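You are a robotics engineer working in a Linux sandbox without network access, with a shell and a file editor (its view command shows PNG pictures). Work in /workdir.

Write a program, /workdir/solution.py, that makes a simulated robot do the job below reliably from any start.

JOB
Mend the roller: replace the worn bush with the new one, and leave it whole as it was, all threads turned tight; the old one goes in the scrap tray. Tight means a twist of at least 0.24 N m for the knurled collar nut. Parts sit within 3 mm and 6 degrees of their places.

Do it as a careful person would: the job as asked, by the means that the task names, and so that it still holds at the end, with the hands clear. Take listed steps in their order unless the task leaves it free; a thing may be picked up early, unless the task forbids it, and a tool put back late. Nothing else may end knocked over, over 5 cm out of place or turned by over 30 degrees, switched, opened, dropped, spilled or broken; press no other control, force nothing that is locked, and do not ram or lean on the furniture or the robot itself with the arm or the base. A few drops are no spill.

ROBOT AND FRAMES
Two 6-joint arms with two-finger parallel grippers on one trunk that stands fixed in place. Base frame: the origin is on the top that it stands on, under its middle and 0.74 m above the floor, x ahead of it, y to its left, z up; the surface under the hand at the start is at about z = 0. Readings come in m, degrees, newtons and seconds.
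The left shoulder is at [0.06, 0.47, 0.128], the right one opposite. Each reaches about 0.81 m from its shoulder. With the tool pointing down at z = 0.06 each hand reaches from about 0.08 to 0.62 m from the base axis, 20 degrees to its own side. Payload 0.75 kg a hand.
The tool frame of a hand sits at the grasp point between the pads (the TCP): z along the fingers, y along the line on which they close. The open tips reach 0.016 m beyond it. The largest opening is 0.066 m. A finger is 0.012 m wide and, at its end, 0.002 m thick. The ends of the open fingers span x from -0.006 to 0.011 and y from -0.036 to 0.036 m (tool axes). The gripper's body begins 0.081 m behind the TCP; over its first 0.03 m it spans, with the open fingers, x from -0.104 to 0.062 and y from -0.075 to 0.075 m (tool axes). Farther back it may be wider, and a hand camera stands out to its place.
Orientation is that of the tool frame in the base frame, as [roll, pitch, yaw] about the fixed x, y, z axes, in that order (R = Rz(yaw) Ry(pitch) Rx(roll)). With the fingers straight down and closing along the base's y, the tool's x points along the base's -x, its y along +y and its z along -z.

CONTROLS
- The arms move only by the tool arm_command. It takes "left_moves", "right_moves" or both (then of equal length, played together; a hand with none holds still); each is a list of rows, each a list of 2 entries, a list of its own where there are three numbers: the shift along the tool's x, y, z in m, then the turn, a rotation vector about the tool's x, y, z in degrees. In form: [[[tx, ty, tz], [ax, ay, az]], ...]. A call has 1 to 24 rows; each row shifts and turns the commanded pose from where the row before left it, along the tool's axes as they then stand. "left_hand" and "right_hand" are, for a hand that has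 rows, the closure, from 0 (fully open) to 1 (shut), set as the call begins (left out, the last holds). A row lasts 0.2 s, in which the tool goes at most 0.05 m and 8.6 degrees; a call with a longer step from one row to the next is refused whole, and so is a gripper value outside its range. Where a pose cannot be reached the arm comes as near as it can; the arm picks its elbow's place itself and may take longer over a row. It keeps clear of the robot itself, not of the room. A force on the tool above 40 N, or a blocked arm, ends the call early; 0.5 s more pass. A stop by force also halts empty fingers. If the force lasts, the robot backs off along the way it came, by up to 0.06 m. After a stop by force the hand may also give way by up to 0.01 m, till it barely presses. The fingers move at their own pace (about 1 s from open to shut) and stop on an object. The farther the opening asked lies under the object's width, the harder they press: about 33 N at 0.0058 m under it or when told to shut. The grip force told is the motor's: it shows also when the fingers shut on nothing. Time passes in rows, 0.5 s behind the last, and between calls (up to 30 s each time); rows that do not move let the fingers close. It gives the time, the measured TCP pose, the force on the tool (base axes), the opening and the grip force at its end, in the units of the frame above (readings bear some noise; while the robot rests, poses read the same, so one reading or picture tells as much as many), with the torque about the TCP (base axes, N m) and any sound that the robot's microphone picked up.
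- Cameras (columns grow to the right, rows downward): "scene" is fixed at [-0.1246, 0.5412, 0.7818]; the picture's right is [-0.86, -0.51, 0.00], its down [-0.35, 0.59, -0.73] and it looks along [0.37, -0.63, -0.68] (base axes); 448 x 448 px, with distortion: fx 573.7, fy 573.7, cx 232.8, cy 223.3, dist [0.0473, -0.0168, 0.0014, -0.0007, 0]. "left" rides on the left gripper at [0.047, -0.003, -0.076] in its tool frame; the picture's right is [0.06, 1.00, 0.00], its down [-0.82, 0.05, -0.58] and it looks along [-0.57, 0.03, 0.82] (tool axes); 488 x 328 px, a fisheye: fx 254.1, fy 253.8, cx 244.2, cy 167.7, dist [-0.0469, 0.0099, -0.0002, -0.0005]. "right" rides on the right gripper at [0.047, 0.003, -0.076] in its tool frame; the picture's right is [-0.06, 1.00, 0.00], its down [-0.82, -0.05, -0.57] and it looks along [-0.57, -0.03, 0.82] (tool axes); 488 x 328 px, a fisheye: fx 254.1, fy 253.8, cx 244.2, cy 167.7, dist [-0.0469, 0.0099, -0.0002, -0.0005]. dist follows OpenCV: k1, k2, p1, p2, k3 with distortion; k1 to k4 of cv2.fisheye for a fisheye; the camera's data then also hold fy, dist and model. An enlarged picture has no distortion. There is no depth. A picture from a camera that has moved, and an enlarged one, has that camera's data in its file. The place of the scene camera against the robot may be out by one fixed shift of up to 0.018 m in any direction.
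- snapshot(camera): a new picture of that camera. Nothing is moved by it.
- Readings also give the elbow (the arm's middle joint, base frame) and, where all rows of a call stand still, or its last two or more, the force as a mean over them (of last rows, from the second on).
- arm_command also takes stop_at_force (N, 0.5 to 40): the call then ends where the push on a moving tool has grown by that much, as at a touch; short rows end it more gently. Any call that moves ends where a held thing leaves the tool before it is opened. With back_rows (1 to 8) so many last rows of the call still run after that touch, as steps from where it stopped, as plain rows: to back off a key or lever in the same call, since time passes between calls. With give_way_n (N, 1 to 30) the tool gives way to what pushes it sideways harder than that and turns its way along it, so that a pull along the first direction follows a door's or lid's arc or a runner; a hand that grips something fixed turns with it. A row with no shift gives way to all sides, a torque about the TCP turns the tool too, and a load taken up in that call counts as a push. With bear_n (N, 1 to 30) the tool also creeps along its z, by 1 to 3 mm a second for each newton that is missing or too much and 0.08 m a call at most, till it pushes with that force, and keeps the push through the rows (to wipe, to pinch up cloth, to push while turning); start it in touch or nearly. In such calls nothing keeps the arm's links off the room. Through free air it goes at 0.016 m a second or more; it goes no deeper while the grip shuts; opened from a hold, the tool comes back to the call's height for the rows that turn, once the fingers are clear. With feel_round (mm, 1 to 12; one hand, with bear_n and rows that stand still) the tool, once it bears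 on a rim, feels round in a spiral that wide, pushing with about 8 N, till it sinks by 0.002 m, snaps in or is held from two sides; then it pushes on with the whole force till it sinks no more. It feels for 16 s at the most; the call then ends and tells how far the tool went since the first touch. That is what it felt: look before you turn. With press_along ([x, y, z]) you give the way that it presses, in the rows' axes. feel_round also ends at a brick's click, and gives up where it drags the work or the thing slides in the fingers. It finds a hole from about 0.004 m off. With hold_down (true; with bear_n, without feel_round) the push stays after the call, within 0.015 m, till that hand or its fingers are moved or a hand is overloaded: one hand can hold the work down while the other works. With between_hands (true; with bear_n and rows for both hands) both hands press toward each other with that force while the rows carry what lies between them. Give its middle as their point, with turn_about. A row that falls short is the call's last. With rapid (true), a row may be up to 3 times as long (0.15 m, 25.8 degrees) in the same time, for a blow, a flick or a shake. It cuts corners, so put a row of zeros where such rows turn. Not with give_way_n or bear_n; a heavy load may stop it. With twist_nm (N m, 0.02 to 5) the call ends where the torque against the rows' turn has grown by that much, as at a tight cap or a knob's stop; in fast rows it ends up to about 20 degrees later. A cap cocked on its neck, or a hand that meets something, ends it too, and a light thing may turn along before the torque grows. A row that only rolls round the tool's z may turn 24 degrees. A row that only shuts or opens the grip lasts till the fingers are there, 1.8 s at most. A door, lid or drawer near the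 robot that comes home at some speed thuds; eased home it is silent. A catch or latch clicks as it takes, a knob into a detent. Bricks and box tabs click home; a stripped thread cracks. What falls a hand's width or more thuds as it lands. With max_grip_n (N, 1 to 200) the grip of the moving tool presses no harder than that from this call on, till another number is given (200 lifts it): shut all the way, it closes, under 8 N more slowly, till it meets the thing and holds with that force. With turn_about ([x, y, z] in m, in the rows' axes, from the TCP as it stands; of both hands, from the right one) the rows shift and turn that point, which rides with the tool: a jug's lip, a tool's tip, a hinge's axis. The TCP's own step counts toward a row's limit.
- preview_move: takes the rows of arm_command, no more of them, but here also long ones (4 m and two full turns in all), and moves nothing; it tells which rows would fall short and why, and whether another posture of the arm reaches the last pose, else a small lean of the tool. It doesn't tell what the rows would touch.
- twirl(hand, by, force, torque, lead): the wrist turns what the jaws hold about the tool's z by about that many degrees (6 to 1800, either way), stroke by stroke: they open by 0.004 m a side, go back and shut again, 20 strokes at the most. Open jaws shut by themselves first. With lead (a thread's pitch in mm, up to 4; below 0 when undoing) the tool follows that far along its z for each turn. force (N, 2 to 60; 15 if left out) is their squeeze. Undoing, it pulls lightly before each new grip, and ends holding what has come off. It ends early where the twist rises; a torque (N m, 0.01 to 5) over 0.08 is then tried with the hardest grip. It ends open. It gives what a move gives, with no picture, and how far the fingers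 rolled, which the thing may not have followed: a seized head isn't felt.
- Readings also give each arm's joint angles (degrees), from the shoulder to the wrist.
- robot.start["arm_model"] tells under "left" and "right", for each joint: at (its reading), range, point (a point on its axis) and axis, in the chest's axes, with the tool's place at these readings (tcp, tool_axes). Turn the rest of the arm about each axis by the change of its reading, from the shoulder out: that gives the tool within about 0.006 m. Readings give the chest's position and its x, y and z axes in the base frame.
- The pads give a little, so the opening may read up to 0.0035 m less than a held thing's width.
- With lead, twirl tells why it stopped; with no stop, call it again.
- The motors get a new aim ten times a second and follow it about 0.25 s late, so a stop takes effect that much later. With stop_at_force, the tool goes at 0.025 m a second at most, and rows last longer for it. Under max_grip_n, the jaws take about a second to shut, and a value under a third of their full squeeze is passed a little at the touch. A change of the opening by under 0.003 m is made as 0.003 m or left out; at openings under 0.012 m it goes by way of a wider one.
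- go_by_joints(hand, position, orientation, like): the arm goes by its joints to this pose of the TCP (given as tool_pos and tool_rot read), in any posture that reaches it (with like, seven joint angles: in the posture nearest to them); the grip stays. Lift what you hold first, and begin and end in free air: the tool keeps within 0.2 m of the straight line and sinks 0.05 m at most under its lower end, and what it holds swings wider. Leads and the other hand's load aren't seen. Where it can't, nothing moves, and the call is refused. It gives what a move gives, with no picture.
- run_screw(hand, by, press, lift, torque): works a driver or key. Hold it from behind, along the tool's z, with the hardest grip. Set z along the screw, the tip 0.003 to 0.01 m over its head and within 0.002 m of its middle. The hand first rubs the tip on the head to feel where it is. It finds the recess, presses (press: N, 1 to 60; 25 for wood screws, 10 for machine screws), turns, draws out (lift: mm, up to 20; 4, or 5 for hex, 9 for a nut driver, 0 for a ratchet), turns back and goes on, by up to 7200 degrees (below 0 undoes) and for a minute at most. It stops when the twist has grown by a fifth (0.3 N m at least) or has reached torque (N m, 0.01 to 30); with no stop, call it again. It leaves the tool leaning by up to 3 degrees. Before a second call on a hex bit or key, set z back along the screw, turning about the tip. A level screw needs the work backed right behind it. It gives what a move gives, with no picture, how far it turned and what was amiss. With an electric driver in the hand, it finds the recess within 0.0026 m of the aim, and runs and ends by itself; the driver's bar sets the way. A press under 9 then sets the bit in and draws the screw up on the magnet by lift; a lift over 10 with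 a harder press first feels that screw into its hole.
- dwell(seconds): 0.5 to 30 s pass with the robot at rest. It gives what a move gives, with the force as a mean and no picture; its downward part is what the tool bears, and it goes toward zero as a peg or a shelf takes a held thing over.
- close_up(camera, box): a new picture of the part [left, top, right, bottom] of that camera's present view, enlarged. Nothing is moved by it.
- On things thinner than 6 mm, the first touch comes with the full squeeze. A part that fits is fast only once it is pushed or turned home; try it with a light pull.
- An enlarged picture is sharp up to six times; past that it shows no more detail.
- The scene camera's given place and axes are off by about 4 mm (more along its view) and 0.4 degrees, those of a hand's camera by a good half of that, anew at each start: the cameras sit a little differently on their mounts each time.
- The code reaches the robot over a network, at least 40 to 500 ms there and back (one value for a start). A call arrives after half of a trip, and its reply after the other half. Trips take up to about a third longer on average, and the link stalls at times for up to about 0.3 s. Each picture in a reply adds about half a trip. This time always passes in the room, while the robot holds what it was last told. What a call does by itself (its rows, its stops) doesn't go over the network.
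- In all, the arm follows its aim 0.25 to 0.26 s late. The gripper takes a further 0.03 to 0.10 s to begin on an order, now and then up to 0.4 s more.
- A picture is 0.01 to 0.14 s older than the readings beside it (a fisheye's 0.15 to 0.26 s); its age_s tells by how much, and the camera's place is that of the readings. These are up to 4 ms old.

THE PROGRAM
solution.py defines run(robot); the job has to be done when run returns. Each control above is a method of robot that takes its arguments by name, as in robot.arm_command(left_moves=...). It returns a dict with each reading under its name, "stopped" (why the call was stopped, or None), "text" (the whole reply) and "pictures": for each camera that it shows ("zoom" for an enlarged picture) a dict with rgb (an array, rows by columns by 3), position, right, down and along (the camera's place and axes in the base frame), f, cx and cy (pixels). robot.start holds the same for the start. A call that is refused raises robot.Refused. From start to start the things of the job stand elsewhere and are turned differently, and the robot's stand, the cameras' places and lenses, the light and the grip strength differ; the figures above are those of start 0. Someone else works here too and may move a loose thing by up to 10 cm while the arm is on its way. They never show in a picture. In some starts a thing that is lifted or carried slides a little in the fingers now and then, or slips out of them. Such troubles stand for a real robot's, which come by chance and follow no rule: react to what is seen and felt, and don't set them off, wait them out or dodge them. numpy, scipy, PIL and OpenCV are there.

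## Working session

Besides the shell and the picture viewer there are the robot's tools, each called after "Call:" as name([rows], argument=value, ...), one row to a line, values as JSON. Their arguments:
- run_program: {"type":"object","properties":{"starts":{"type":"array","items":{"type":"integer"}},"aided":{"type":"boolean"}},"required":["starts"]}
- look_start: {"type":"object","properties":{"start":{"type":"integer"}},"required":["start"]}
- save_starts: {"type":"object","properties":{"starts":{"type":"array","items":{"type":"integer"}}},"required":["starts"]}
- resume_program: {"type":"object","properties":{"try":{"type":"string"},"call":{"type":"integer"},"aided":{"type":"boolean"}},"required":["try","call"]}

Start 0 reads:
time: 0.0
left_tool_pos: [0.31, 0.2817, 0.3132]
left_tool_rot: [179.7, -0.4, 180.0]
left_wrist_force: [0.3, -0.5, -0.3]
left_torque: [-0.01, 0.03, 0.02]
left_opening: 0.066
left_finger_force: 0.1
left_joint angles: [37.0, -6.4, 0.0, 80.9, 0.0, 106.0, 37.0]
left_elbow: [0.0809, 0.4549, 0.4331]
right_tool_pos: [0.2819, -0.0678, 0.2705]
right_tool_rot: [-179.4, -0.4, -179.9]
right_wrist_force: [0.3, 0.5, 0.3]
right_torque: [0.0, 0.0, 0.03]
right_opening: 0.066
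right_finger_force: 0.0
right_joint angles: [61.1, 24.0, 0.0, 48.0, 0.1, 108.7, 61.0]
right_elbow: [0.145, -0.316, 0.3778]
chest position: [0.0001, -0.0, 0.1281]
chest axes: [[1.0, 0.0, 0.0], [0.0, 1.0, 0.0], [0.0, 0.0, 1.0]]
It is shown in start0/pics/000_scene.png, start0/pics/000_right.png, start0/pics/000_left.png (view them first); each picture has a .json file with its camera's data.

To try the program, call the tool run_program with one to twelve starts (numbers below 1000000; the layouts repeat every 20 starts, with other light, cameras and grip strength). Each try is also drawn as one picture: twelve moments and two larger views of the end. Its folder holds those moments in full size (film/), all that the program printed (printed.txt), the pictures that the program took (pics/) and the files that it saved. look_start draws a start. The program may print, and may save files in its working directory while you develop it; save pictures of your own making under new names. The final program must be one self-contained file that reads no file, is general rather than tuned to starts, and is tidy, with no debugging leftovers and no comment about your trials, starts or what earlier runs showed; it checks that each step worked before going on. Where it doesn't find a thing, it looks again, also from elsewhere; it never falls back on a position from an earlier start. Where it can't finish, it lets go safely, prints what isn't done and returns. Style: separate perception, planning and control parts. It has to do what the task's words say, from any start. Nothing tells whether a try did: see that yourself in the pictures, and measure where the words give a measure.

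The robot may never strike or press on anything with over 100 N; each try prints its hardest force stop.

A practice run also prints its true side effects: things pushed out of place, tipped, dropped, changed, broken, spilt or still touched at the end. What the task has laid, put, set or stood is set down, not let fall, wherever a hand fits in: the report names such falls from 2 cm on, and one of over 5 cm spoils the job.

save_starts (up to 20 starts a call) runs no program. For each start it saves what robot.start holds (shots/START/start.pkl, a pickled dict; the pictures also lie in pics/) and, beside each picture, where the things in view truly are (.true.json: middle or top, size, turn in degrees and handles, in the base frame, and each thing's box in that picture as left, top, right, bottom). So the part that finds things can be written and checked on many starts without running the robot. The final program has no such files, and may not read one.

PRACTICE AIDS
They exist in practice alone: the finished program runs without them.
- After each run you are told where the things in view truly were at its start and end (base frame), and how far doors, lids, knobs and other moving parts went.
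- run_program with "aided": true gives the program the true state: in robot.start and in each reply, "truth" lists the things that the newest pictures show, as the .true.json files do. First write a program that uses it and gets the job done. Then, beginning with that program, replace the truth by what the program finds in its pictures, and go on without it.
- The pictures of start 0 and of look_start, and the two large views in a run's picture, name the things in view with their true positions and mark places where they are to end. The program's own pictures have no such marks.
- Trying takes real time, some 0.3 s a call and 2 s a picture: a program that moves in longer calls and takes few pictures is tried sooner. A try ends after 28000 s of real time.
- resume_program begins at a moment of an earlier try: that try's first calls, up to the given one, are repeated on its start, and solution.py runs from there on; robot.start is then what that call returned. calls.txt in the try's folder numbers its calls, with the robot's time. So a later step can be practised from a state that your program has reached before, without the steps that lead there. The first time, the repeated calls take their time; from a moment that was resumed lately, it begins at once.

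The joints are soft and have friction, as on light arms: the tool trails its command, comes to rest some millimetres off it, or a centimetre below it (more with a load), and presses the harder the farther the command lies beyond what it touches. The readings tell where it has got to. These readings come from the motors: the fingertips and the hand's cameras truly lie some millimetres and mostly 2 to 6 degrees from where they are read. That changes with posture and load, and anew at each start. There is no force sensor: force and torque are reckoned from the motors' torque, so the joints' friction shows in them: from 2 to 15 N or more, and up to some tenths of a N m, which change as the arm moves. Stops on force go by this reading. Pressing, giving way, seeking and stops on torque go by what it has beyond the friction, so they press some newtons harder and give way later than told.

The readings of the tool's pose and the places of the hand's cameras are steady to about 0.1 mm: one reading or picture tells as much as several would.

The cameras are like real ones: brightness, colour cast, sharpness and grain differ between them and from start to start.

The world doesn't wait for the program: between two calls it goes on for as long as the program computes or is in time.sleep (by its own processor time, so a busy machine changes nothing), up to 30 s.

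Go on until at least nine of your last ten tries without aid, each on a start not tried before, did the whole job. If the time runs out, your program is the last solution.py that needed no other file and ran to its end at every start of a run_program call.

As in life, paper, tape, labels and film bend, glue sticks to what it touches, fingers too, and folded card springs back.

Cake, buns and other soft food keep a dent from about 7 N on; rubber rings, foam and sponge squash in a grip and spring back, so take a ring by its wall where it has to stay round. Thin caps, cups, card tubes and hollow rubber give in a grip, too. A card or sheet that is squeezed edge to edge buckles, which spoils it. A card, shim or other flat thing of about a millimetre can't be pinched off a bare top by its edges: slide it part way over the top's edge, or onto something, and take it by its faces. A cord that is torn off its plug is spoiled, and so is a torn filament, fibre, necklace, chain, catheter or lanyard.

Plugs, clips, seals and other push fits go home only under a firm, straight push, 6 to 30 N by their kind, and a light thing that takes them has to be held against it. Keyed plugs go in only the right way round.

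```bash
cd /workdir; ls -laR . | head -50; cat start0/pics/*.json; nproc; free -g; python3 -V
```

```text
.:
total 16
drwxr-xr-x  4 agent agent 4096 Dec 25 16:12 .
drwxr-xr-x 22 root  root  4096 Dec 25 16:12 ..
drwxr-xr-x  2 agent agent 4096 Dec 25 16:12 pics
drwxr-xr-x  3 agent agent 4096 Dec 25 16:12 start0

./pics:
total 8
drwxr-xr-x 2 agent agent 4096 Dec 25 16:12 .
drwxr-xr-x 4 agent agent 4096 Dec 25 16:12 ..

./start0:
total 12
drwxr-xr-x 3 agent agent 4096 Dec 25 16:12 .
drwxr-xr-x 4 agent agent 4096 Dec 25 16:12 ..
drwxr-xr-x 2 agent agent 4096 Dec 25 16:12 pics

./start0/pics:
total 772
drwxr-xr-x 2 agent agent   4096 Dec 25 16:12 .
drwxr-xr-x 3 agent agent   4096 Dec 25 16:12 ..
-rw-r--r-- 1 agent agent    273 Jan  1  1970 000_left.json
-rw-r--r-- 1 agent agent 224099 Jan  1  1970 000_left.png
-rw-r--r-- 1 agent agent    278 Jan  1  1970 000_right.json
-rw-r--r-- 1 agent agent 261018 Jan  1  1970 000_right.png
-rw-r--r-- 1 agent agent    277 Jan  1  1970 000_scene.json
-rw-r--r-- 1 agent agent 281793 Jan  1  1970 000_scene.png
{"position": [0.264, 0.2784, 0.3883], "right": [-0.0591, 0.9983, 0.0048], "down": [0.8197, 0.0457, 0.571], "along": [0.5698, 0.0376, -0.821], "f": 254.1, "cx": 244.2, "cy": 167.7, "fy": 253.8, "dist": [-0.0469, 0.0099, -0.0002, -0.0005], "model": "fisheye", "age_s": 0.187}{"position": [0.2352, -0.0644, 0.3472], "right": [0.0594, 0.9981, -0.011], "down": [0.8201, -0.0425, 0.5705], "along": [0.5691, -0.0429, -0.8212], "f": 254.1, "cx": 244.2, "cy": 167.7, "fy": 253.8, "dist": [-0.0469, 0.0099, -0.0002, -0.0005], "model": "fisheye", "age_s": 0.214}{"position": [-0.1246, 0.5412, 0.7818], "right": [-0.8623, -0.5063, 0.0], "down": [-0.3457, 0.5887, -0.7308], "along": [0.37, -0.6302, -0.6826], "f": 573.7, "cx": 232.8, "cy": 223.3, "fy": 573.7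, "dist": [0.0473, -0.0168, 0.0014, -0.0007, 0], "model": "radial", "age_s": 0.103}2
               total        used        free      shared  buff/cache   available
Mem:               3           0           3           0           0           3
Swap:              0           0           0
Python 3.13.15
```

View /workdir/start0/pics/000_scene.png

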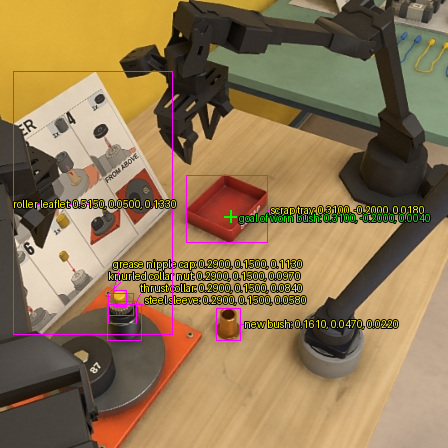

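View /workdir/start0/pics/000_right.png

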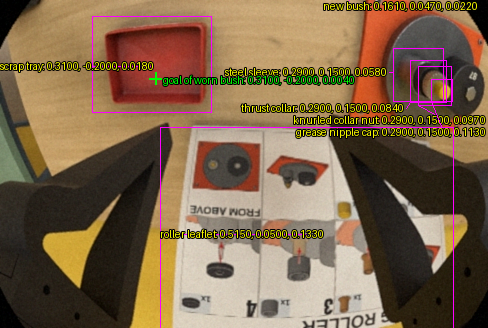

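View /workdir/start0/pics/000_left.png

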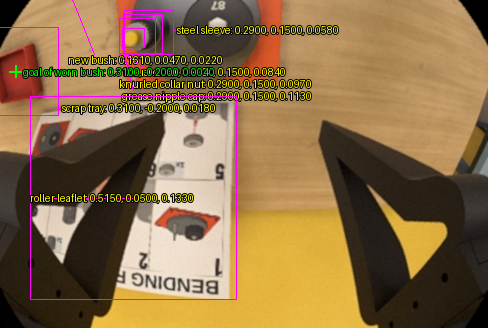

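Call:
save_starts(starts=[0,1,2,3,4,5,6,7,8,9,10,11,12,13,14,15,16,17,18,19])

```text
shots/0: start.pkl, pics/000_scene.true.json, pics/000_right.true.json, pics/000_left.true.json
shots/1: start.pkl, pics/000_scene.true.json, pics/000_right.true.json, pics/000_left.true.json
shots/2: start.pkl, pics/000_scene.true.json, pics/000_right.true.json, pics/000_left.true.json
shots/3: start.pkl, pics/000_scene.true.json, pics/000_right.true.json, pics/000_left.true.json
shots/4: start.pkl, pics/000_scene.true.json, pics/000_right.true.json, pics/000_left.true.json
shots/5: start.pkl, pics/000_scene.true.json, pics/000_right.true.json, pics/000_left.true.json
shots/6: start.pkl, pics/000_scene.true.json, pics/000_right.true.json, pics/000_left.true.json
shots/7: start.pkl, pics/000_scene.true.json, pics/000_right.true.json, pics/000_left.true.json
shots/8: start.pkl, pics/000_scene.true.json, pics/000_right.true.json, pics/000_left.true.json
shots/9: start.pkl, pics/000_scene.true.json, pics/000_right.true.json, pics/000_left.true.json
shots/10: start.pkl, pics/000_scene.true.json, pics/000_right.true.json, pics/000_left.true.json
shots/11: start.pkl, pics/000_scene.true.json, pics/000_right.true.json, pics/000_left.true.json
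shots/12: start.pkl, pics/000_scene.true.json, pics/000_right.true.json, pics/000_left.true.json
shots/13: start.pkl, pics/000_scene.true.json, pics/000_right.true.json, pics/000_left.true.json
shots/14: start.pkl, pics/000_scene.true.json, pics/000_right.true.json, pics/000_left.true.json
shots/15: start.pkl, pics/000_scene.true.json, pics/000_right.true.json, pics/000_left.true.json
shots/16: start.pkl, pics/000_scene.true.json, pics/000_right.true.json, pics/000_left.true.json
shots/17: start.pkl, pics/000_scene.true.json, pics/000_right.true.json, pics/000_left.true.json
shots/18: start.pkl, pics/000_scene.true.json, pics/000_right.true.json, pics/000_left.true.json
shots/19: start.pkl, pics/000_scene.true.json, pics/000_right.true.json, pics/000_left.true.json
```

Call:
look_start(start=1)

```text
time: 0.0
left_tool_pos: [0.2961, 0.2962, 0.3454]
left_tool_rot: [179.7, -0.4, 179.9]
left_wrist_force: [0.3, 0.1, 0.0]
left_torque: [0.02, 0.01, -0.02]
left_opening: 0.066
left_finger_force: 0.0
left_joint angles: [36.4, -8.1, 0.0, 76.3, 0.0, 112.4, 36.3]
left_elbow: [0.073, 0.4599, 0.433]
right_tool_pos: [0.3003, -0.4698, 0.3262]
right_tool_rot: [-179.9, -0.4, -179.8]
right_wrist_force: [0.0, -0.2, -0.1]
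right_torque: [0.0, 0.01, -0.01]
right_opening: 0.066
right_finger_force: 0.1
right_joint angles: [0.1, -19.2, 0.0, 90.8, -0.1, 108.9, -0.2]
right_elbow: [0.0171, -0.4699, 0.431]
chest position: [-0.0, -0.0001, 0.1278]
chest axes: [[1.0, 0.0, 0.0], [0.0, 1.0, 0.0], [0.0, 0.0, 1.0]]
pictures: runs/002_start1/pics/000_scene.png, runs/002_start1/pics/000_right.png, runs/002_start1/pics/000_left.png
```

```bash
cd /workdir; ls -R shots/0 runs; cat shots/0/pics/000_scene.true.json; echo; cat shots/0/pics/000_right.true.json; echo; python3 -c "
import pickle
s=pickle.load(open('shots/0/start.pkl','rb'))
for k,v in s.items():
    if k=='pictures':
        for c,p in v.items():
            print(c,{a:(b if a!='rgb' else b.shape) for a,b in p.items()})
    else: print(k,repr(v))
"; pip list 2>/dev/null
```

```text
runs:
002_start1

runs/002_start1:
pics

runs/002_start1/pics:
000_left.json
000_left.png
000_right.json
000_right.png
000_scene.json
000_scene.png

shots/0:
pics
start.pkl

shots/0/pics:
000_left.json
000_left.png
000_left.true.json
000_right.json
000_right.png
000_right.true.json
000_scene.json
000_scene.png
000_scene.true.json
{"time_s": 0.0, "things": [{"name": "new bush", "centre": [0.161, 0.047, 0.022], "size": [0.04, 0.04, 0.044], "yaw": -64.0, "tilt": 0, "foot_top_z": [0.0, 0.044], "box": [216, 308, 240, 340]}, {"name": "steel sleeve", "centre": [0.29, 0.15, 0.058], "size": [0.049, 0.048, 0.04], "yaw": -90.0, "tilt": 0, "foot_top_z": [0.038, 0.078], "box": [107, 304, 141, 340]}, {"name": "thrust collar", "centre": [0.29, 0.15, 0.084], "size": [0.042, 0.042, 0.01], "yaw": -90.0, "tilt": 0, "foot_top_z": [0.079, 0.089], "box": [108, 301, 136, 323]}, {"name": "knurled collar nut", "centre": [0.29, 0.15, 0.097], "size": [0.036, 0.036, 0.016], "yaw": -90.0, "tilt":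 0, "foot_top_z": [0.089, 0.105], "box": [108, 293, 133, 315]}, {"name": "grease nipple cap", "centre": [0.29, 0.15, 0.113], "size": [0.018, 0.018, 0.016], "yaw": -90.0, "tilt": 0, "foot_top_z": [0.105, 0.121], "box": [113, 290, 126, 306]}, {"name": "scrap tray", "top": [0.31, -0.2, 0.004], "size": [0.134, 0.104], "yaw": -93.0}, {"name": "scrap tray", "centre": [0.31, -0.2, 0.018], "size": [0.14, 0.11, 0.035], "yaw": -93.0, "tilt": 0, "foot_top_z": [0.0, 0.035], "box": [186, 175, 267, 242]}, {"name": "roller leaflet", "centre": [0.515, 0.05, 0.133], "size": [0.42, 0.193, 0.265], "yaw": -90.0, "tilt": 0, "foot_top_z": [0.0, 0.265], "box": [13, 71, 172, 334]}]}
{"time_s": 0.0, "things": [{"name": "new bush", "centre": [0.161, 0.047, 0.022], "size": [0.04, 0.04, 0.044], "yaw": -64.0, "tilt": 0, "foot_top_z": [0.0, 0.044], "box": [323, -57, 376, -15]}, {"name": "steel sleeve", "centre": [0.29, 0.15, 0.058], "size": [0.049, 0.048, 0.04], "yaw": -90.0, "tilt": 0, "foot_top_z": [0.038, 0.078], "box": [393, 48, 443, 101]}, {"name": "thrust collar", "centre": [0.29, 0.15, 0.084], "size": [0.042, 0.042, 0.01], "yaw": -90.0, "tilt": 0, "foot_top_z": [0.079, 0.089], "box": [410, 60, 446, 102]}, {"name": "knurled collar nut", "centre": [0.29, 0.15, 0.097], "size": [0.036, 0.036, 0.016], "yaw": -90.0, "tilt": 0, "foot_top_z": [0.089, 0.105], "box": [418, 66, 451, 105]}, {"name": "grease nipple cap", "centre": [0.29, 0.15, 0.113], "size": [0.018, 0.018, 0.016], "yaw": -90.0, "tilt": 0, "foot_top_z": [0.105, 0.121], "box": [431, 79, 452, 101]}, {"name": "scrap tray", "top": [0.31, -0.2, 0.004], "size": [0.134, 0.104], "yaw": -93.0}, {"name": "scrap tray", "centre": [0.31, -0.2, 0.018], "size": [0.14, 0.11, 0.035], "yaw": -93.0, "tilt": 0, "foot_top_z": [0.0, 0.035], "box": [92, 16, 211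, 112]}, {"name": "roller leaflet", "centre": [0.515, 0.05, 0.133], "size": [0.42, 0.193, 0.265], "yaw": -90.0, "tilt": 0, "foot_top_z": [0.0, 0.265], "box": [160, 127, 453, 342]}]}
stopped None
text 'time: 0.0\nleft_tool_pos: [0.31, 0.2817, 0.3132]\nleft_tool_rot: [179.7, -0.4, 180.0]\nleft_wrist_force: [0.3, -0.5, -0.3]\nleft_torque: [-0.01, 0.03, 0.02]\nleft_opening: 0.066\nleft_finger_force: 0.1\nleft_joint angles: [37.0, -6.4, 0.0, 80.9, 0.0, 106.0, 37.0]\nleft_elbow: [0.0809, 0.4549, 0.4331]\nright_tool_pos: [0.2819, -0.0678, 0.2705]\nright_tool_rot: [-179.4, -0.4, -179.9]\nright_wrist_force: [0.3, 0.5, 0.3]\nright_torque: [0.0, 0.0, 0.03]\nright_opening: 0.066\nright_finger_force: 0.0\nright_joint angles: [61.1, 24.0, 0.0, 48.0, 0.1, 108.7, 61.0]\nright_elbow: [0.145, -0.316, 0.3778]\nchest position: [0.0001, -0.0, 0.1281]\nchest axes: [[1.0, 0.0, 0.0], [0.0, 1.0, 0.0], [0.0, 0.0, 1.0]]'
time 0.0
left_tool_pos [0.31, 0.2817, 0.3132]
left_tool_rot [179.7, -0.4, 180.0]
left_wrist_force [0.3, -0.5, -0.3]
left_torque [-0.01, 0.03, 0.02]
left_opening 0.066
left_finger_force 0.1
left_joint angles [37.0, -6.4, 0.0, 80.9, 0.0, 106.0, 37.0]
left_elbow [0.0809, 0.4549, 0.4331]
right_tool_pos [0.2819, -0.0678, 0.2705]
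right_tool_rot [-179.4, -0.4, -179.9]
right_wrist_force [0.3, 0.5, 0.3]
right_torque [0.0, 0.0, 0.03]
right_opening 0.066
right_finger_force 0.0
right_joint angles [61.1, 24.0, 0.0, 48.0, 0.1, 108.7, 61.0]
right_elbow [0.145, -0.316, 0.3778]
chest position [0.0001, -0.0, 0.1281]
chest axes [[1.0, 0.0, 0.0], [0.0, 1.0, 0.0], [0.0, 0.0, 1.0]]
scene {'position': array([-0.1246,  0.5412,  0.7818]), 'right': array([-0.8623, -0.5063,  0.    ]), 'down': array([-0.3457,  0.5887, -0.7308]), 'along': array([ 0.37  , -0.6302, -0.6826]), 'f': 573.7, 'cx': 232.8, 'cy': 223.3, 'fy': 573.7, 'dist': array([ 0.0473, -0.0168,  0.0014, -0.0007,  0.    ]), 'model': 'radial', 'age_s': 0.103, 'rgb': (448, 448, 3)}
right {'position': array([ 0.2352, -0.0644,  0.3472]), 'right': array([ 0.0594,  0.9981, -0.011 ]), 'down': array([ 0.8201, -0.0425,  0.5705]), 'along': array([ 0.5691, -0.0429, -0.8212]), 'f': 254.1, 'cx': 244.2, 'cy': 167.7, 'fy': 253.8, 'dist': array([-0.0469,  0.0099, -0.0002, -0.0005]), 'model': 'fisheye', 'age_s': 0.214, 'rgb': (328, 488, 3)}
left {'position': array([0.264 , 0.2784, 0.3883]), 'right': array([-0.0591,  0.9983,  0.0048]), 'down': array([0.8197, 0.0457, 0.571 ]), 'along': array([ 0.5698,  0.0376, -0.821 ]), 'f': 254.1, 'cx': 244.2, 'cy': 167.7, 'fy': 253.8, 'dist': array([-0.0469,  0.0099, -0.0002, -0.0005]), 'model': 'fisheye', 'age_s': 0.187, 'rgb': (328, 488, 3)}
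arm_model {'left': {'at': [37.0, -6.41, 0.0, 80.89, -0.01, 106.02, 36.96], 'range': [[-175.0, 175.0], [-104.0, 70.0], [0.0, 0.0], [2.0, 178.0], [-175.0, 175.0], [-105.0, 126.0], [-175.0, 175.0]], 'point': [[0.06, 0.47, -0.048], [0.06, 0.47, 0.0], [0.06, 0.47, 0.0], [0.0805, 0.4545, 0.3048], [0.2344, 0.3386, 0.3583], [0.3114, 0.2806, 0.3851], [0.3106, 0.2811, 0.2803]], 'axis': [[0.0, 0.0, -1.0], [0.6019, 0.7986, 0.0], [0.0, 0.0, 0.0], [0.6019, 0.7986, 0.0], [-0.7695, 0.5799, -0.2675], [0.6018, 0.7986, 0.0002], [0.007, -0.0055, 1.0]], 'slides': [False, False, False, False, False, False, False], 'tcp': [0.31, 0.2817, 0.1853], 'tool_axes': [[-1.0, -0.0001, 0.0062], [-0.0001, 1.0, 0.0055], [-0.0062, 0.0055, -1.0]]}, 'right': {'at': [61.09, 24.0, 0.0, 48.03, 0.13, 108.67, 61.01], 'range': [[-175.0, 175.0], [-104.0, 70.0], [0.0, 0.0], [2.0, 178.0], [-175.0, 175.0], [-105.0, 126.0], [-175.0, 175.0]], 'point': [[0.06, -0.47, -0.048], [0.06, -0.47, 0.0], [0.06, -0.47, 0.0], [0.1453, -0.3155, 0.2499], [0.2373, -0.149, 0.3115], [0.2833, -0.0657, 0.3424], [0.2824, -0.0668, 0.2376]], 'axis': [[0.0, 0.0, 1.0], [-0.8754, 0.4834, 0.0], [0.0, 0.0, 0.0], [-0.8754, 0.4834, 0.0], [0.4599, 0.8327, 0.3084], [-0.8757, 0.4828, 0.0022], [-0.0079, -0.0098, -0.9999]], 'slides': [False, False, False, False, False, False, False], 'tcp': [0.2818, -0.0677, 0.1427], 'tool_axes': [[-1.0, -0.0012, 0.0071], [-0.0013, 1.0, -0.0097], [-0.0071, -0.0098, -0.9999]]}}
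```

```bash
cd /workdir; mkdir -p dev; cat > dev/mont.py <<'E'
import pickle, json, numpy as np, cv2
for cam in ['scene']:
    ims=[]
    for i in range(20):
        s=pickle.load(open(f'shots/{i}/start.pkl','rb'))
        im=s['pictures'][cam]['rgb'].copy()
        cv2.putText(im,str(i),(5,20),0,0.7,(255,0,255),2)
        ims.append(im)
    for k in range(2):
        m=np.vstack([np.hstack(ims[k*10+r*4:k*10+r*4+4]+[np.zeros_like(ims[0])]*0) if r<2 else np.hstack(ims[k*10+8:k*10+10]+[np.zeros_like(ims[0])]*2) for r in range(3)])
        cv2.imwrite(f'dev/m_{cam}_{k}.png',m[:,:,::-1])
for i in range(20):
    s=pickle.load(open(f'shots/{i}/start.pkl','rb'))
    th={}
    for cam in ['scene','left','right']:
        for t in json.load(open(f'shots/{i}/pics/000_{cam}.true.json'))['things']:
            if 'centre' in t: th[t['name']]=t
    print(i, s['left_tool_pos'], s['right_tool_pos'], s['pictures']['scene']['position'], s['chest position'])
    for n,t in th.items(): print('    ',n,t['centre'],t['size'],t['yaw'],t['foot_top_z'])
E
python3 dev/mont.py; python3 -c "import cv2,scipy,numpy;print(cv2.__version__,scipy.__version__,numpy.__version__)"; python3 -c "import matplotlib" ; python3 -c "import torch"; python3 -c "import mujoco"; which gcc
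```

```text
0 [0.31, 0.2817, 0.3132] [0.2819, -0.0678, 0.2705] [-0.1246  0.5412  0.7818] [0.0001, -0.0, 0.1281]
     new bush [0.161, 0.047, 0.022] [0.04, 0.04, 0.044] -64.0 [0.0, 0.044]
     steel sleeve [0.29, 0.15, 0.058] [0.049, 0.048, 0.04] -90.0 [0.038, 0.078]
     thrust collar [0.29, 0.15, 0.084] [0.042, 0.042, 0.01] -90.0 [0.079, 0.089]
     knurled collar nut [0.29, 0.15, 0.097] [0.036, 0.036, 0.016] -90.0 [0.089, 0.105]
     grease nipple cap [0.29, 0.15, 0.113] [0.018, 0.018, 0.016] -90.0 [0.105, 0.121]
     scrap tray [0.31, -0.2, 0.018] [0.14, 0.11, 0.035] -93.0 [0.0, 0.035]
     roller leaflet [0.515, 0.05, 0.133] [0.42, 0.193, 0.265] -90.0 [0.0, 0.265]
1 [0.2961, 0.2962, 0.3454] [0.3003, -0.4698, 0.3262] [-0.1853  0.1497  1.0513] [-0.0, -0.0001, 0.1278]
     new bush [0.175, -0.054, 0.022] [0.04, 0.04, 0.044] 128.0 [0.0, 0.044]
     steel sleeve [0.09, 0.15, 0.058] [0.049, 0.048, 0.04] -90.0 [0.038, 0.078]
     thrust collar [0.09, 0.15, 0.084] [0.042, 0.042, 0.01] -90.0 [0.079, 0.089]
     knurled collar nut [0.09, 0.15, 0.097] [0.036, 0.036, 0.016] -90.0 [0.089, 0.105]
     grease nipple cap [0.09, 0.15, 0.113] [0.018, 0.018, 0.016] -90.0 [0.105, 0.121]
     roller leaflet [0.366, 0.134, 0.133] [0.42, 0.193, 0.265] -92.0 [0.0, 0.265]
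2 [0.2903, 0.3386, 0.358] [0.3004, -0.4701, 0.3266] [-0.5676 -0.8154  0.9957] [-0.0, -0.0001, 0.128]
     new bush [0.143, 0.058, 0.022] [0.04, 0.04, 0.044] -60.0 [0.0, 0.044]
     steel sleeve [0.09, 0.15, 0.058] [0.049, 0.048, 0.04] -90.0 [0.038, 0.078]
     thrust collar [0.09, 0.15, 0.084] [0.042, 0.042, 0.01] -90.0 [0.079, 0.089]
     knurled collar nut [0.09, 0.15, 0.097] [0.036, 0.036, 0.016] -90.0 [0.089, 0.105]
     grease nipple cap [0.09, 0.15, 0.113] [0.018, 0.018, 0.016] -90.0 [0.105, 0.121]
     roller leaflet [0.351, 0.188, 0.133] [0.42, 0.193, 0.265] -90.0 [0.0, 0.265]
3 [0.3026, 0.1851, 0.2724] [0.2841, -0.0621, 0.2709] [-0.2239  0.5381  0.603 ] [-0.0001, 0.0001, 0.1278]
     new bush [0.321, -0.043, 0.022] [0.04, 0.04, 0.044] 41.0 [0.0, 0.044]
     steel sleeve [0.24, 0.1, 0.058] [0.049, 0.048, 0.04] -90.0 [0.038, 0.078]
     thrust collar [0.24, 0.1, 0.084] [0.042, 0.042, 0.01] -90.0 [0.079, 0.089]
     knurled collar nut [0.24, 0.1, 0.097] [0.036, 0.036, 0.016] -90.0 [0.089, 0.105]
     grease nipple cap [0.24, 0.1, 0.113] [0.018, 0.018, 0.016] -90.0 [0.105, 0.121]
     scrap tray [0.222, -0.172, 0.018] [0.14, 0.11, 0.035] 178.0 [0.0, 0.035]
     roller leaflet [0.508, 0.067, 0.133] [0.42, 0.193, 0.265] -91.0 [0.0, 0.265]
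4 [0.2988, 0.2936, 0.3293] [0.3006, -0.4701, 0.3263] [-0.1072  0.1573  1.0157] [-0.0002, 0.0001, 0.128]
     new bush [0.207, 0.016, 0.022] [0.04, 0.04, 0.044] -170.0 [0.0, 0.044]
     steel sleeve [0.19, 0.15, 0.058] [0.049, 0.048, 0.04] -90.0 [0.038, 0.078]
     thrust collar [0.19, 0.15, 0.084] [0.042, 0.042, 0.01] -90.0 [0.079, 0.089]
     knurled collar nut [0.19, 0.15, 0.097] [0.036, 0.036, 0.016] -90.0 [0.089, 0.105]
     grease nipple cap [0.19, 0.15, 0.113] [0.018, 0.018, 0.016] -90.0 [0.105, 0.121]
     roller leaflet [0.423, 0.083, 0.133] [0.42, 0.193, 0.265] -100.0 [0.0, 0.265]
     scrap tray [0.21, -0.2, 0.018] [0.14, 0.11, 0.035] -93.0 [0.0, 0.035]
5 [0.3339, 0.2526, 0.273] [0.288, -0.0377, 0.2704] [-0.0075 -0.0227  1.0128] [-0.0002, 0.0, 0.1281]
     new bush [0.141, 0.07, 0.022] [0.04, 0.04, 0.044] 142.0 [0.0, 0.044]
     steel sleeve [0.29, 0.15, 0.058] [0.049, 0.048, 0.04] -90.0 [0.038, 0.078]
     thrust collar [0.29, 0.15, 0.084] [0.042, 0.042, 0.01] -90.0 [0.079, 0.089]
     knurled collar nut [0.29, 0.15, 0.097] [0.036, 0.036, 0.016] -90.0 [0.089, 0.105]
     grease nipple cap [0.29, 0.15, 0.113] [0.018, 0.018, 0.016] -90.0 [0.105, 0.121]
     scrap tray [0.31, -0.2, 0.018] [0.14, 0.11, 0.035] -93.0 [0.0, 0.035]
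     roller leaflet [0.526, 0.053, 0.133] [0.42, 0.193, 0.265] -90.0 [0.0, 0.265]
6 [0.2815, 0.0706, 0.2707] [0.3013, -0.1865, 0.2717] [-0.1597  0.1524  1.2861] [-0.0001, -0.0001, 0.1279]
     new bush [0.253, -0.179, 0.022] [0.04, 0.04, 0.044] -76.0 [0.0, 0.044]
     steel sleeve [0.29, 0.05, 0.058] [0.049, 0.048, 0.04] -90.0 [0.038, 0.078]
     thrust collar [0.29, 0.05, 0.084] [0.042, 0.042, 0.01] -90.0 [0.079, 0.089]
     knurled collar nut [0.29, 0.05, 0.097] [0.036, 0.036, 0.016] -90.0 [0.089, 0.105]
     grease nipple cap [0.29, 0.05, 0.113] [0.018, 0.018, 0.016] -90.0 [0.105, 0.121]
     scrap tray [0.31, -0.3, 0.018] [0.14, 0.11, 0.035] -93.0 [0.0, 0.035]
     roller leaflet [0.513, 0.032, 0.133] [0.42, 0.193, 0.265] -101.0 [0.0, 0.265]
7 [0.2782, 0.0823, 0.2713] [0.3245, -0.141, 0.2718] [-0.036   0.3184  1.0205] [-0.0001, 0.0, 0.1279]
     new bush [0.073, -0.077, 0.022] [0.04, 0.04, 0.044] -123.0 [0.0, 0.044]
     steel sleeve [0.24, 0.05, 0.058] [0.049, 0.048, 0.04] -90.0 [0.038, 0.078]
     thrust collar [0.24, 0.05, 0.084] [0.042, 0.042, 0.01] -90.0 [0.079, 0.089]
     knurled collar nut [0.24, 0.05, 0.097] [0.036, 0.036, 0.016] -90.0 [0.089, 0.105]
     grease nipple cap [0.24, 0.05, 0.113] [0.018, 0.018, 0.016] -90.0 [0.105, 0.121]
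     scrap tray [0.303, -0.175, 0.018] [0.14, 0.11, 0.035] -71.0 [0.0, 0.035]
     roller leaflet [0.47, 0.176, 0.133] [0.42, 0.193, 0.265] -94.0 [0.0, 0.265]
8 [0.3388, 0.2924, 0.2725] [0.2801, -0.0745, 0.2709] [0.0225 0.5335 0.8876] [0.0, -0.0, 0.128]
     new bush [0.285, 0.043, 0.022] [0.04, 0.04, 0.044] -103.0 [0.0, 0.044]
     steel sleeve [0.29, 0.15, 0.058] [0.049, 0.048, 0.04] -90.0 [0.038, 0.078]
     thrust collar [0.29, 0.15, 0.084] [0.042, 0.042, 0.01] -90.0 [0.079, 0.089]
     knurled collar nut [0.29, 0.15, 0.097] [0.036, 0.036, 0.016] -90.0 [0.089, 0.105]
     grease nipple cap [0.29, 0.15, 0.113] [0.018, 0.018, 0.016] -90.0 [0.105, 0.121]
     roller leaflet [0.525, 0.242, 0.133] [0.42, 0.193, 0.265] -92.0 [0.0, 0.265]
     scrap tray [0.31, -0.2, 0.018] [0.14, 0.11, 0.035] -93.0 [0.0, 0.035]
9 [0.2907, 0.2027, 0.2727] [0.2871, -0.042, 0.2701] [-0.1854  0.1251  0.9832] [0.0, 0.0001, 0.1282]
     new bush [0.22, 0.006, 0.022] [0.04, 0.04, 0.044] 33.0 [0.0, 0.044]
     steel sleeve [0.19, 0.15, 0.058] [0.049, 0.048, 0.04] -90.0 [0.038, 0.078]
     thrust collar [0.19, 0.15, 0.084] [0.042, 0.042, 0.01] -90.0 [0.079, 0.089]
     knurled collar nut [0.19, 0.15, 0.097] [0.036, 0.036, 0.016] -90.0 [0.089, 0.105]
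     grease nipple cap [0.19, 0.15, 0.113] [0.018, 0.018, 0.016] -90.0 [0.105, 0.121]
     roller leaflet [0.421, 0.244, 0.133] [0.42, 0.193, 0.265] -86.0 [0.0, 0.265]
     scrap tray [0.21, -0.2, 0.018] [0.14, 0.11, 0.035] -93.0 [0.0, 0.035]
10 [0.33, 0.1293, 0.2708] [0.2778, -0.0833, 0.2716] [-0.2703 -0.5358  0.6168] [0.0001, -0.0001, 0.128]
     new bush [0.278, -0.052, 0.022] [0.04, 0.04, 0.044] -94.0 [0.0, 0.044]
     steel sleeve [0.24, 0.1, 0.058] [0.049, 0.048, 0.04] -90.0 [0.038, 0.078]
     thrust collar [0.24, 0.1, 0.084] [0.042, 0.042, 0.01] -90.0 [0.079, 0.089]
     knurled collar nut [0.24, 0.1, 0.097] [0.036, 0.036, 0.016] -90.0 [0.089, 0.105]
     grease nipple cap [0.24, 0.1, 0.113] [0.018, 0.018, 0.016] -90.0 [0.105, 0.121]
     roller leaflet [0.478, 0.095, 0.133] [0.42, 0.193, 0.265] -90.0 [0.0, 0.265]
     scrap tray [0.26, -0.25, 0.018] [0.14, 0.11, 0.035] -93.0 [0.0, 0.035]
11 [0.3045, 0.182, 0.2729] [0.2888, -0.0275, 0.2686] [-0.0029  0.1612  1.0454] [-0.0, -0.0001, 0.1278]
     new bush [0.194, -0.011, 0.022] [0.04, 0.04, 0.044] -125.0 [0.0, 0.044]
     steel sleeve [0.29, 0.15, 0.058] [0.049, 0.048, 0.04] -90.0 [0.038, 0.078]
     thrust collar [0.29, 0.15, 0.084] [0.042, 0.042, 0.01] -90.0 [0.079, 0.089]
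     knurled collar nut [0.29, 0.15, 0.097] [0.036, 0.036, 0.016] -90.0 [0.089, 0.105]
     grease nipple cap [0.29, 0.15, 0.113] [0.018, 0.018, 0.016] -90.0 [0.105, 0.121]
     scrap tray [0.31, -0.2, 0.018] [0.14, 0.11, 0.035] -93.0 [0.0, 0.035]
     roller leaflet [0.56, 0.204, 0.133] [0.42, 0.193, 0.265] -90.0 [0.0, 0.265]
12 [0.3299, 0.2579, 0.2727] [0.2853, -0.0539, 0.2708] [-0.0194  0.0804  1.007 ] [0.0001, 0.0, 0.1282]
     new bush [0.337, 0.008, 0.022] [0.04, 0.04, 0.044] -159.0 [0.0, 0.044]
     steel sleeve [0.24, 0.1, 0.058] [0.049, 0.048, 0.04] -90.0 [0.038, 0.078]
     thrust collar [0.24, 0.1, 0.084] [0.042, 0.042, 0.01] -90.0 [0.079, 0.089]
     knurled collar nut [0.24, 0.1, 0.097] [0.036, 0.036, 0.016] -90.0 [0.089, 0.105]
     grease nipple cap [0.24, 0.1, 0.113] [0.018, 0.018, 0.016] -90.0 [0.105, 0.121]
     roller leaflet [0.522, 0.224, 0.133] [0.42, 0.193, 0.265] -90.0 [0.0, 0.265]
     scrap tray [0.286, -0.137, 0.018] [0.14, 0.11, 0.035] 15.0 [0.0, 0.035]
13 [0.3222, 0.1475, 0.2714] [0.2735, -0.0968, 0.3007] [-0.1959  0.4551  0.7032] [-0.0, -0.0002, 0.128]
     new bush [0.315, -0.039, 0.022] [0.04, 0.04, 0.044] -32.0 [0.0, 0.044]
     steel sleeve [0.24, 0.1, 0.058] [0.049, 0.048, 0.04] -90.0 [0.038, 0.078]
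     thrust collar [0.24, 0.1, 0.084] [0.042, 0.042, 0.01] -90.0 [0.079, 0.089]
     knurled collar nut [0.24, 0.1, 0.097] [0.036, 0.036, 0.016] -90.0 [0.089, 0.105]
     grease nipple cap [0.24, 0.1, 0.113] [0.018, 0.018, 0.016] -90.0 [0.105, 0.121]
     roller leaflet [0.498, 0.017, 0.133] [0.42, 0.193, 0.265] -90.0 [0.0, 0.265]
     scrap tray [0.258, -0.17, 0.018] [0.14, 0.11, 0.035] 120.0 [0.0, 0.035]
14 [0.3271, 0.1375, 0.2714] [0.3214, -0.15, 0.2718] [-0.1164  0.4976  0.7704] [-0.0001, 0.0001, 0.1281]
     new bush [0.195, -0.072, 0.022] [0.04, 0.04, 0.044] -51.0 [0.0, 0.044]
     steel sleeve [0.14, 0.1, 0.058] [0.049, 0.048, 0.04] -90.0 [0.038, 0.078]
     thrust collar [0.14, 0.1, 0.084] [0.042, 0.042, 0.01] -90.0 [0.079, 0.089]
     knurled collar nut [0.14, 0.1, 0.097] [0.036, 0.036, 0.016] -90.0 [0.089, 0.105]
     grease nipple cap [0.14, 0.1, 0.113] [0.018, 0.018, 0.016] -90.0 [0.105, 0.121]
     roller leaflet [0.366, 0.005, 0.133] [0.42, 0.193, 0.265] -94.0 [0.0, 0.265]
     scrap tray [0.16, -0.25, 0.018] [0.14, 0.11, 0.035] -93.0 [0.0, 0.035]
15 [0.3336, 0.1196, 0.2712] [0.3194, -0.1535, 0.2716] [-0.4279 -0.6668  0.9055] [0.0001, -0.0002, 0.1281]
     new bush [0.357, -0.066, 0.022] [0.04, 0.04, 0.044] 174.0 [0.0, 0.044]
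     steel sleeve [0.29, 0.1, 0.058] [0.049, 0.048, 0.04] -90.0 [0.038, 0.078]
     thrust collar [0.29, 0.1, 0.084] [0.042, 0.042, 0.01] -90.0 [0.079, 0.089]
     knurled collar nut [0.29, 0.1, 0.097] [0.036, 0.036, 0.016] -90.0 [0.089, 0.105]
     grease nipple cap [0.29, 0.1, 0.113] [0.018, 0.018, 0.016] -90.0 [0.105, 0.121]
     roller leaflet [0.544, 0.098, 0.133] [0.42, 0.193, 0.265] -98.0 [0.0, 0.265]
     scrap tray [0.31, -0.25, 0.018] [0.14, 0.11, 0.035] -93.0 [0.0, 0.035]
16 [0.3308, 0.1265, 0.2711] [0.3156, -0.1617, 0.2716] [-0.1543  0.197   0.9397] [0.0, 0.0, 0.128]
     new bush [0.068, -0.096, 0.022] [0.04, 0.04, 0.044] -116.0 [0.0, 0.044]
     steel sleeve [0.09, 0.1, 0.058] [0.049, 0.048, 0.04] -90.0 [0.038, 0.078]
     thrust collar [0.09, 0.1, 0.084] [0.042, 0.042, 0.01] -90.0 [0.079, 0.089]
     knurled collar nut [0.09, 0.1, 0.097] [0.036, 0.036, 0.016] -90.0 [0.089, 0.105]
     grease nipple cap [0.09, 0.1, 0.113] [0.018, 0.018, 0.016] -90.0 [0.105, 0.121]
     roller leaflet [0.319, 0.134, 0.133] [0.42, 0.193, 0.265] -84.0 [0.0, 0.265]
     scrap tray [0.11, -0.25, 0.018] [0.14, 0.11, 0.035] -93.0 [0.0, 0.035]
17 [0.3069, 0.1758, 0.2715] [0.2839, -0.0615, 0.2706] [0.0608 0.1445 1.024 ] [0.0001, -0.0, 0.1279]
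     new bush [0.214, -0.021, 0.022] [0.04, 0.04, 0.044] -89.0 [0.0, 0.044]
     steel sleeve [0.29, 0.1, 0.058] [0.049, 0.048, 0.04] -90.0 [0.038, 0.078]
     thrust collar [0.29, 0.1, 0.084] [0.042, 0.042, 0.01] -90.0 [0.079, 0.089]
     knurled collar nut [0.29, 0.1, 0.097] [0.036, 0.036, 0.016] -90.0 [0.089, 0.105]
     grease nipple cap [0.29, 0.1, 0.113] [0.018, 0.018, 0.016] -90.0 [0.105, 0.121]
     scrap tray [0.332, -0.136, 0.018] [0.14, 0.11, 0.035] 87.0 [0.0, 0.035]
     roller leaflet [0.558, 0.173, 0.133] [0.42, 0.193, 0.265] -92.0 [0.0, 0.265]
18 [0.2738, 0.0961, 0.2943] [0.3219, -0.1486, 0.2712] [-0.2801  0.0375  1.3137] [0.0, 0.0001, 0.128]
     new bush [0.149, -0.069, 0.022] [0.04, 0.04, 0.044] 134.0 [0.0, 0.044]
     steel sleeve [0.29, 0.05, 0.058] [0.049, 0.048, 0.04] -90.0 [0.038, 0.078]
     thrust collar [0.29, 0.05, 0.084] [0.042, 0.042, 0.01] -90.0 [0.079, 0.089]
     knurled collar nut [0.29, 0.05, 0.097] [0.036, 0.036, 0.016] -90.0 [0.089, 0.105]
     grease nipple cap [0.29, 0.05, 0.113] [0.018, 0.018, 0.016] -90.0 [0.105, 0.121]
     scrap tray [0.31, -0.3, 0.018] [0.14, 0.11, 0.035] -93.0 [0.0, 0.035]
     roller leaflet [0.523, 0.15, 0.133] [0.42, 0.193, 0.265] -77.0 [0.0, 0.265]
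19 [0.3656, 0.3383, 0.2723] [0.3008, -0.4699, 0.3264] [-0.1164  0.188   1.0375] [-0.0, -0.0001, 0.1281]
     new bush [0.153, 0.033, 0.022] [0.04, 0.04, 0.044] -174.0 [0.0, 0.044]
     steel sleeve [0.19, 0.15, 0.058] [0.049, 0.048, 0.04] -90.0 [0.038, 0.078]
     thrust collar [0.19, 0.15, 0.084] [0.042, 0.042, 0.01] -90.0 [0.079, 0.089]
     knurled collar nut [0.19, 0.15, 0.097] [0.036, 0.036, 0.016] -90.0 [0.089, 0.105]
     grease nipple cap [0.19, 0.15, 0.113] [0.018, 0.018, 0.016] -90.0 [0.105, 0.121]
     roller leaflet [0.429, 0.09, 0.133] [0.42, 0.193, 0.265] -98.0 [0.0, 0.265]
     scrap tray [0.21, -0.2, 0.018] [0.14, 0.11, 0.035] -93.0 [0.0, 0.035]
4.12.0 1.16.1 2.3.5Traceback (most recent call last):
  File "<string>", line 1, in <module>
    import matplotlib
ModuleNotFoundError: No module named 'matplotlib'
Traceback (most recent call last):
  File "<string>", line 1, in <module>
    import torch
ModuleNotFoundError: No module named 'torch'
which: no gcc in (/usr/local/sbin:/usr/local/bin:/usr/sbin:/usr/bin:/sbin:/bin)
```

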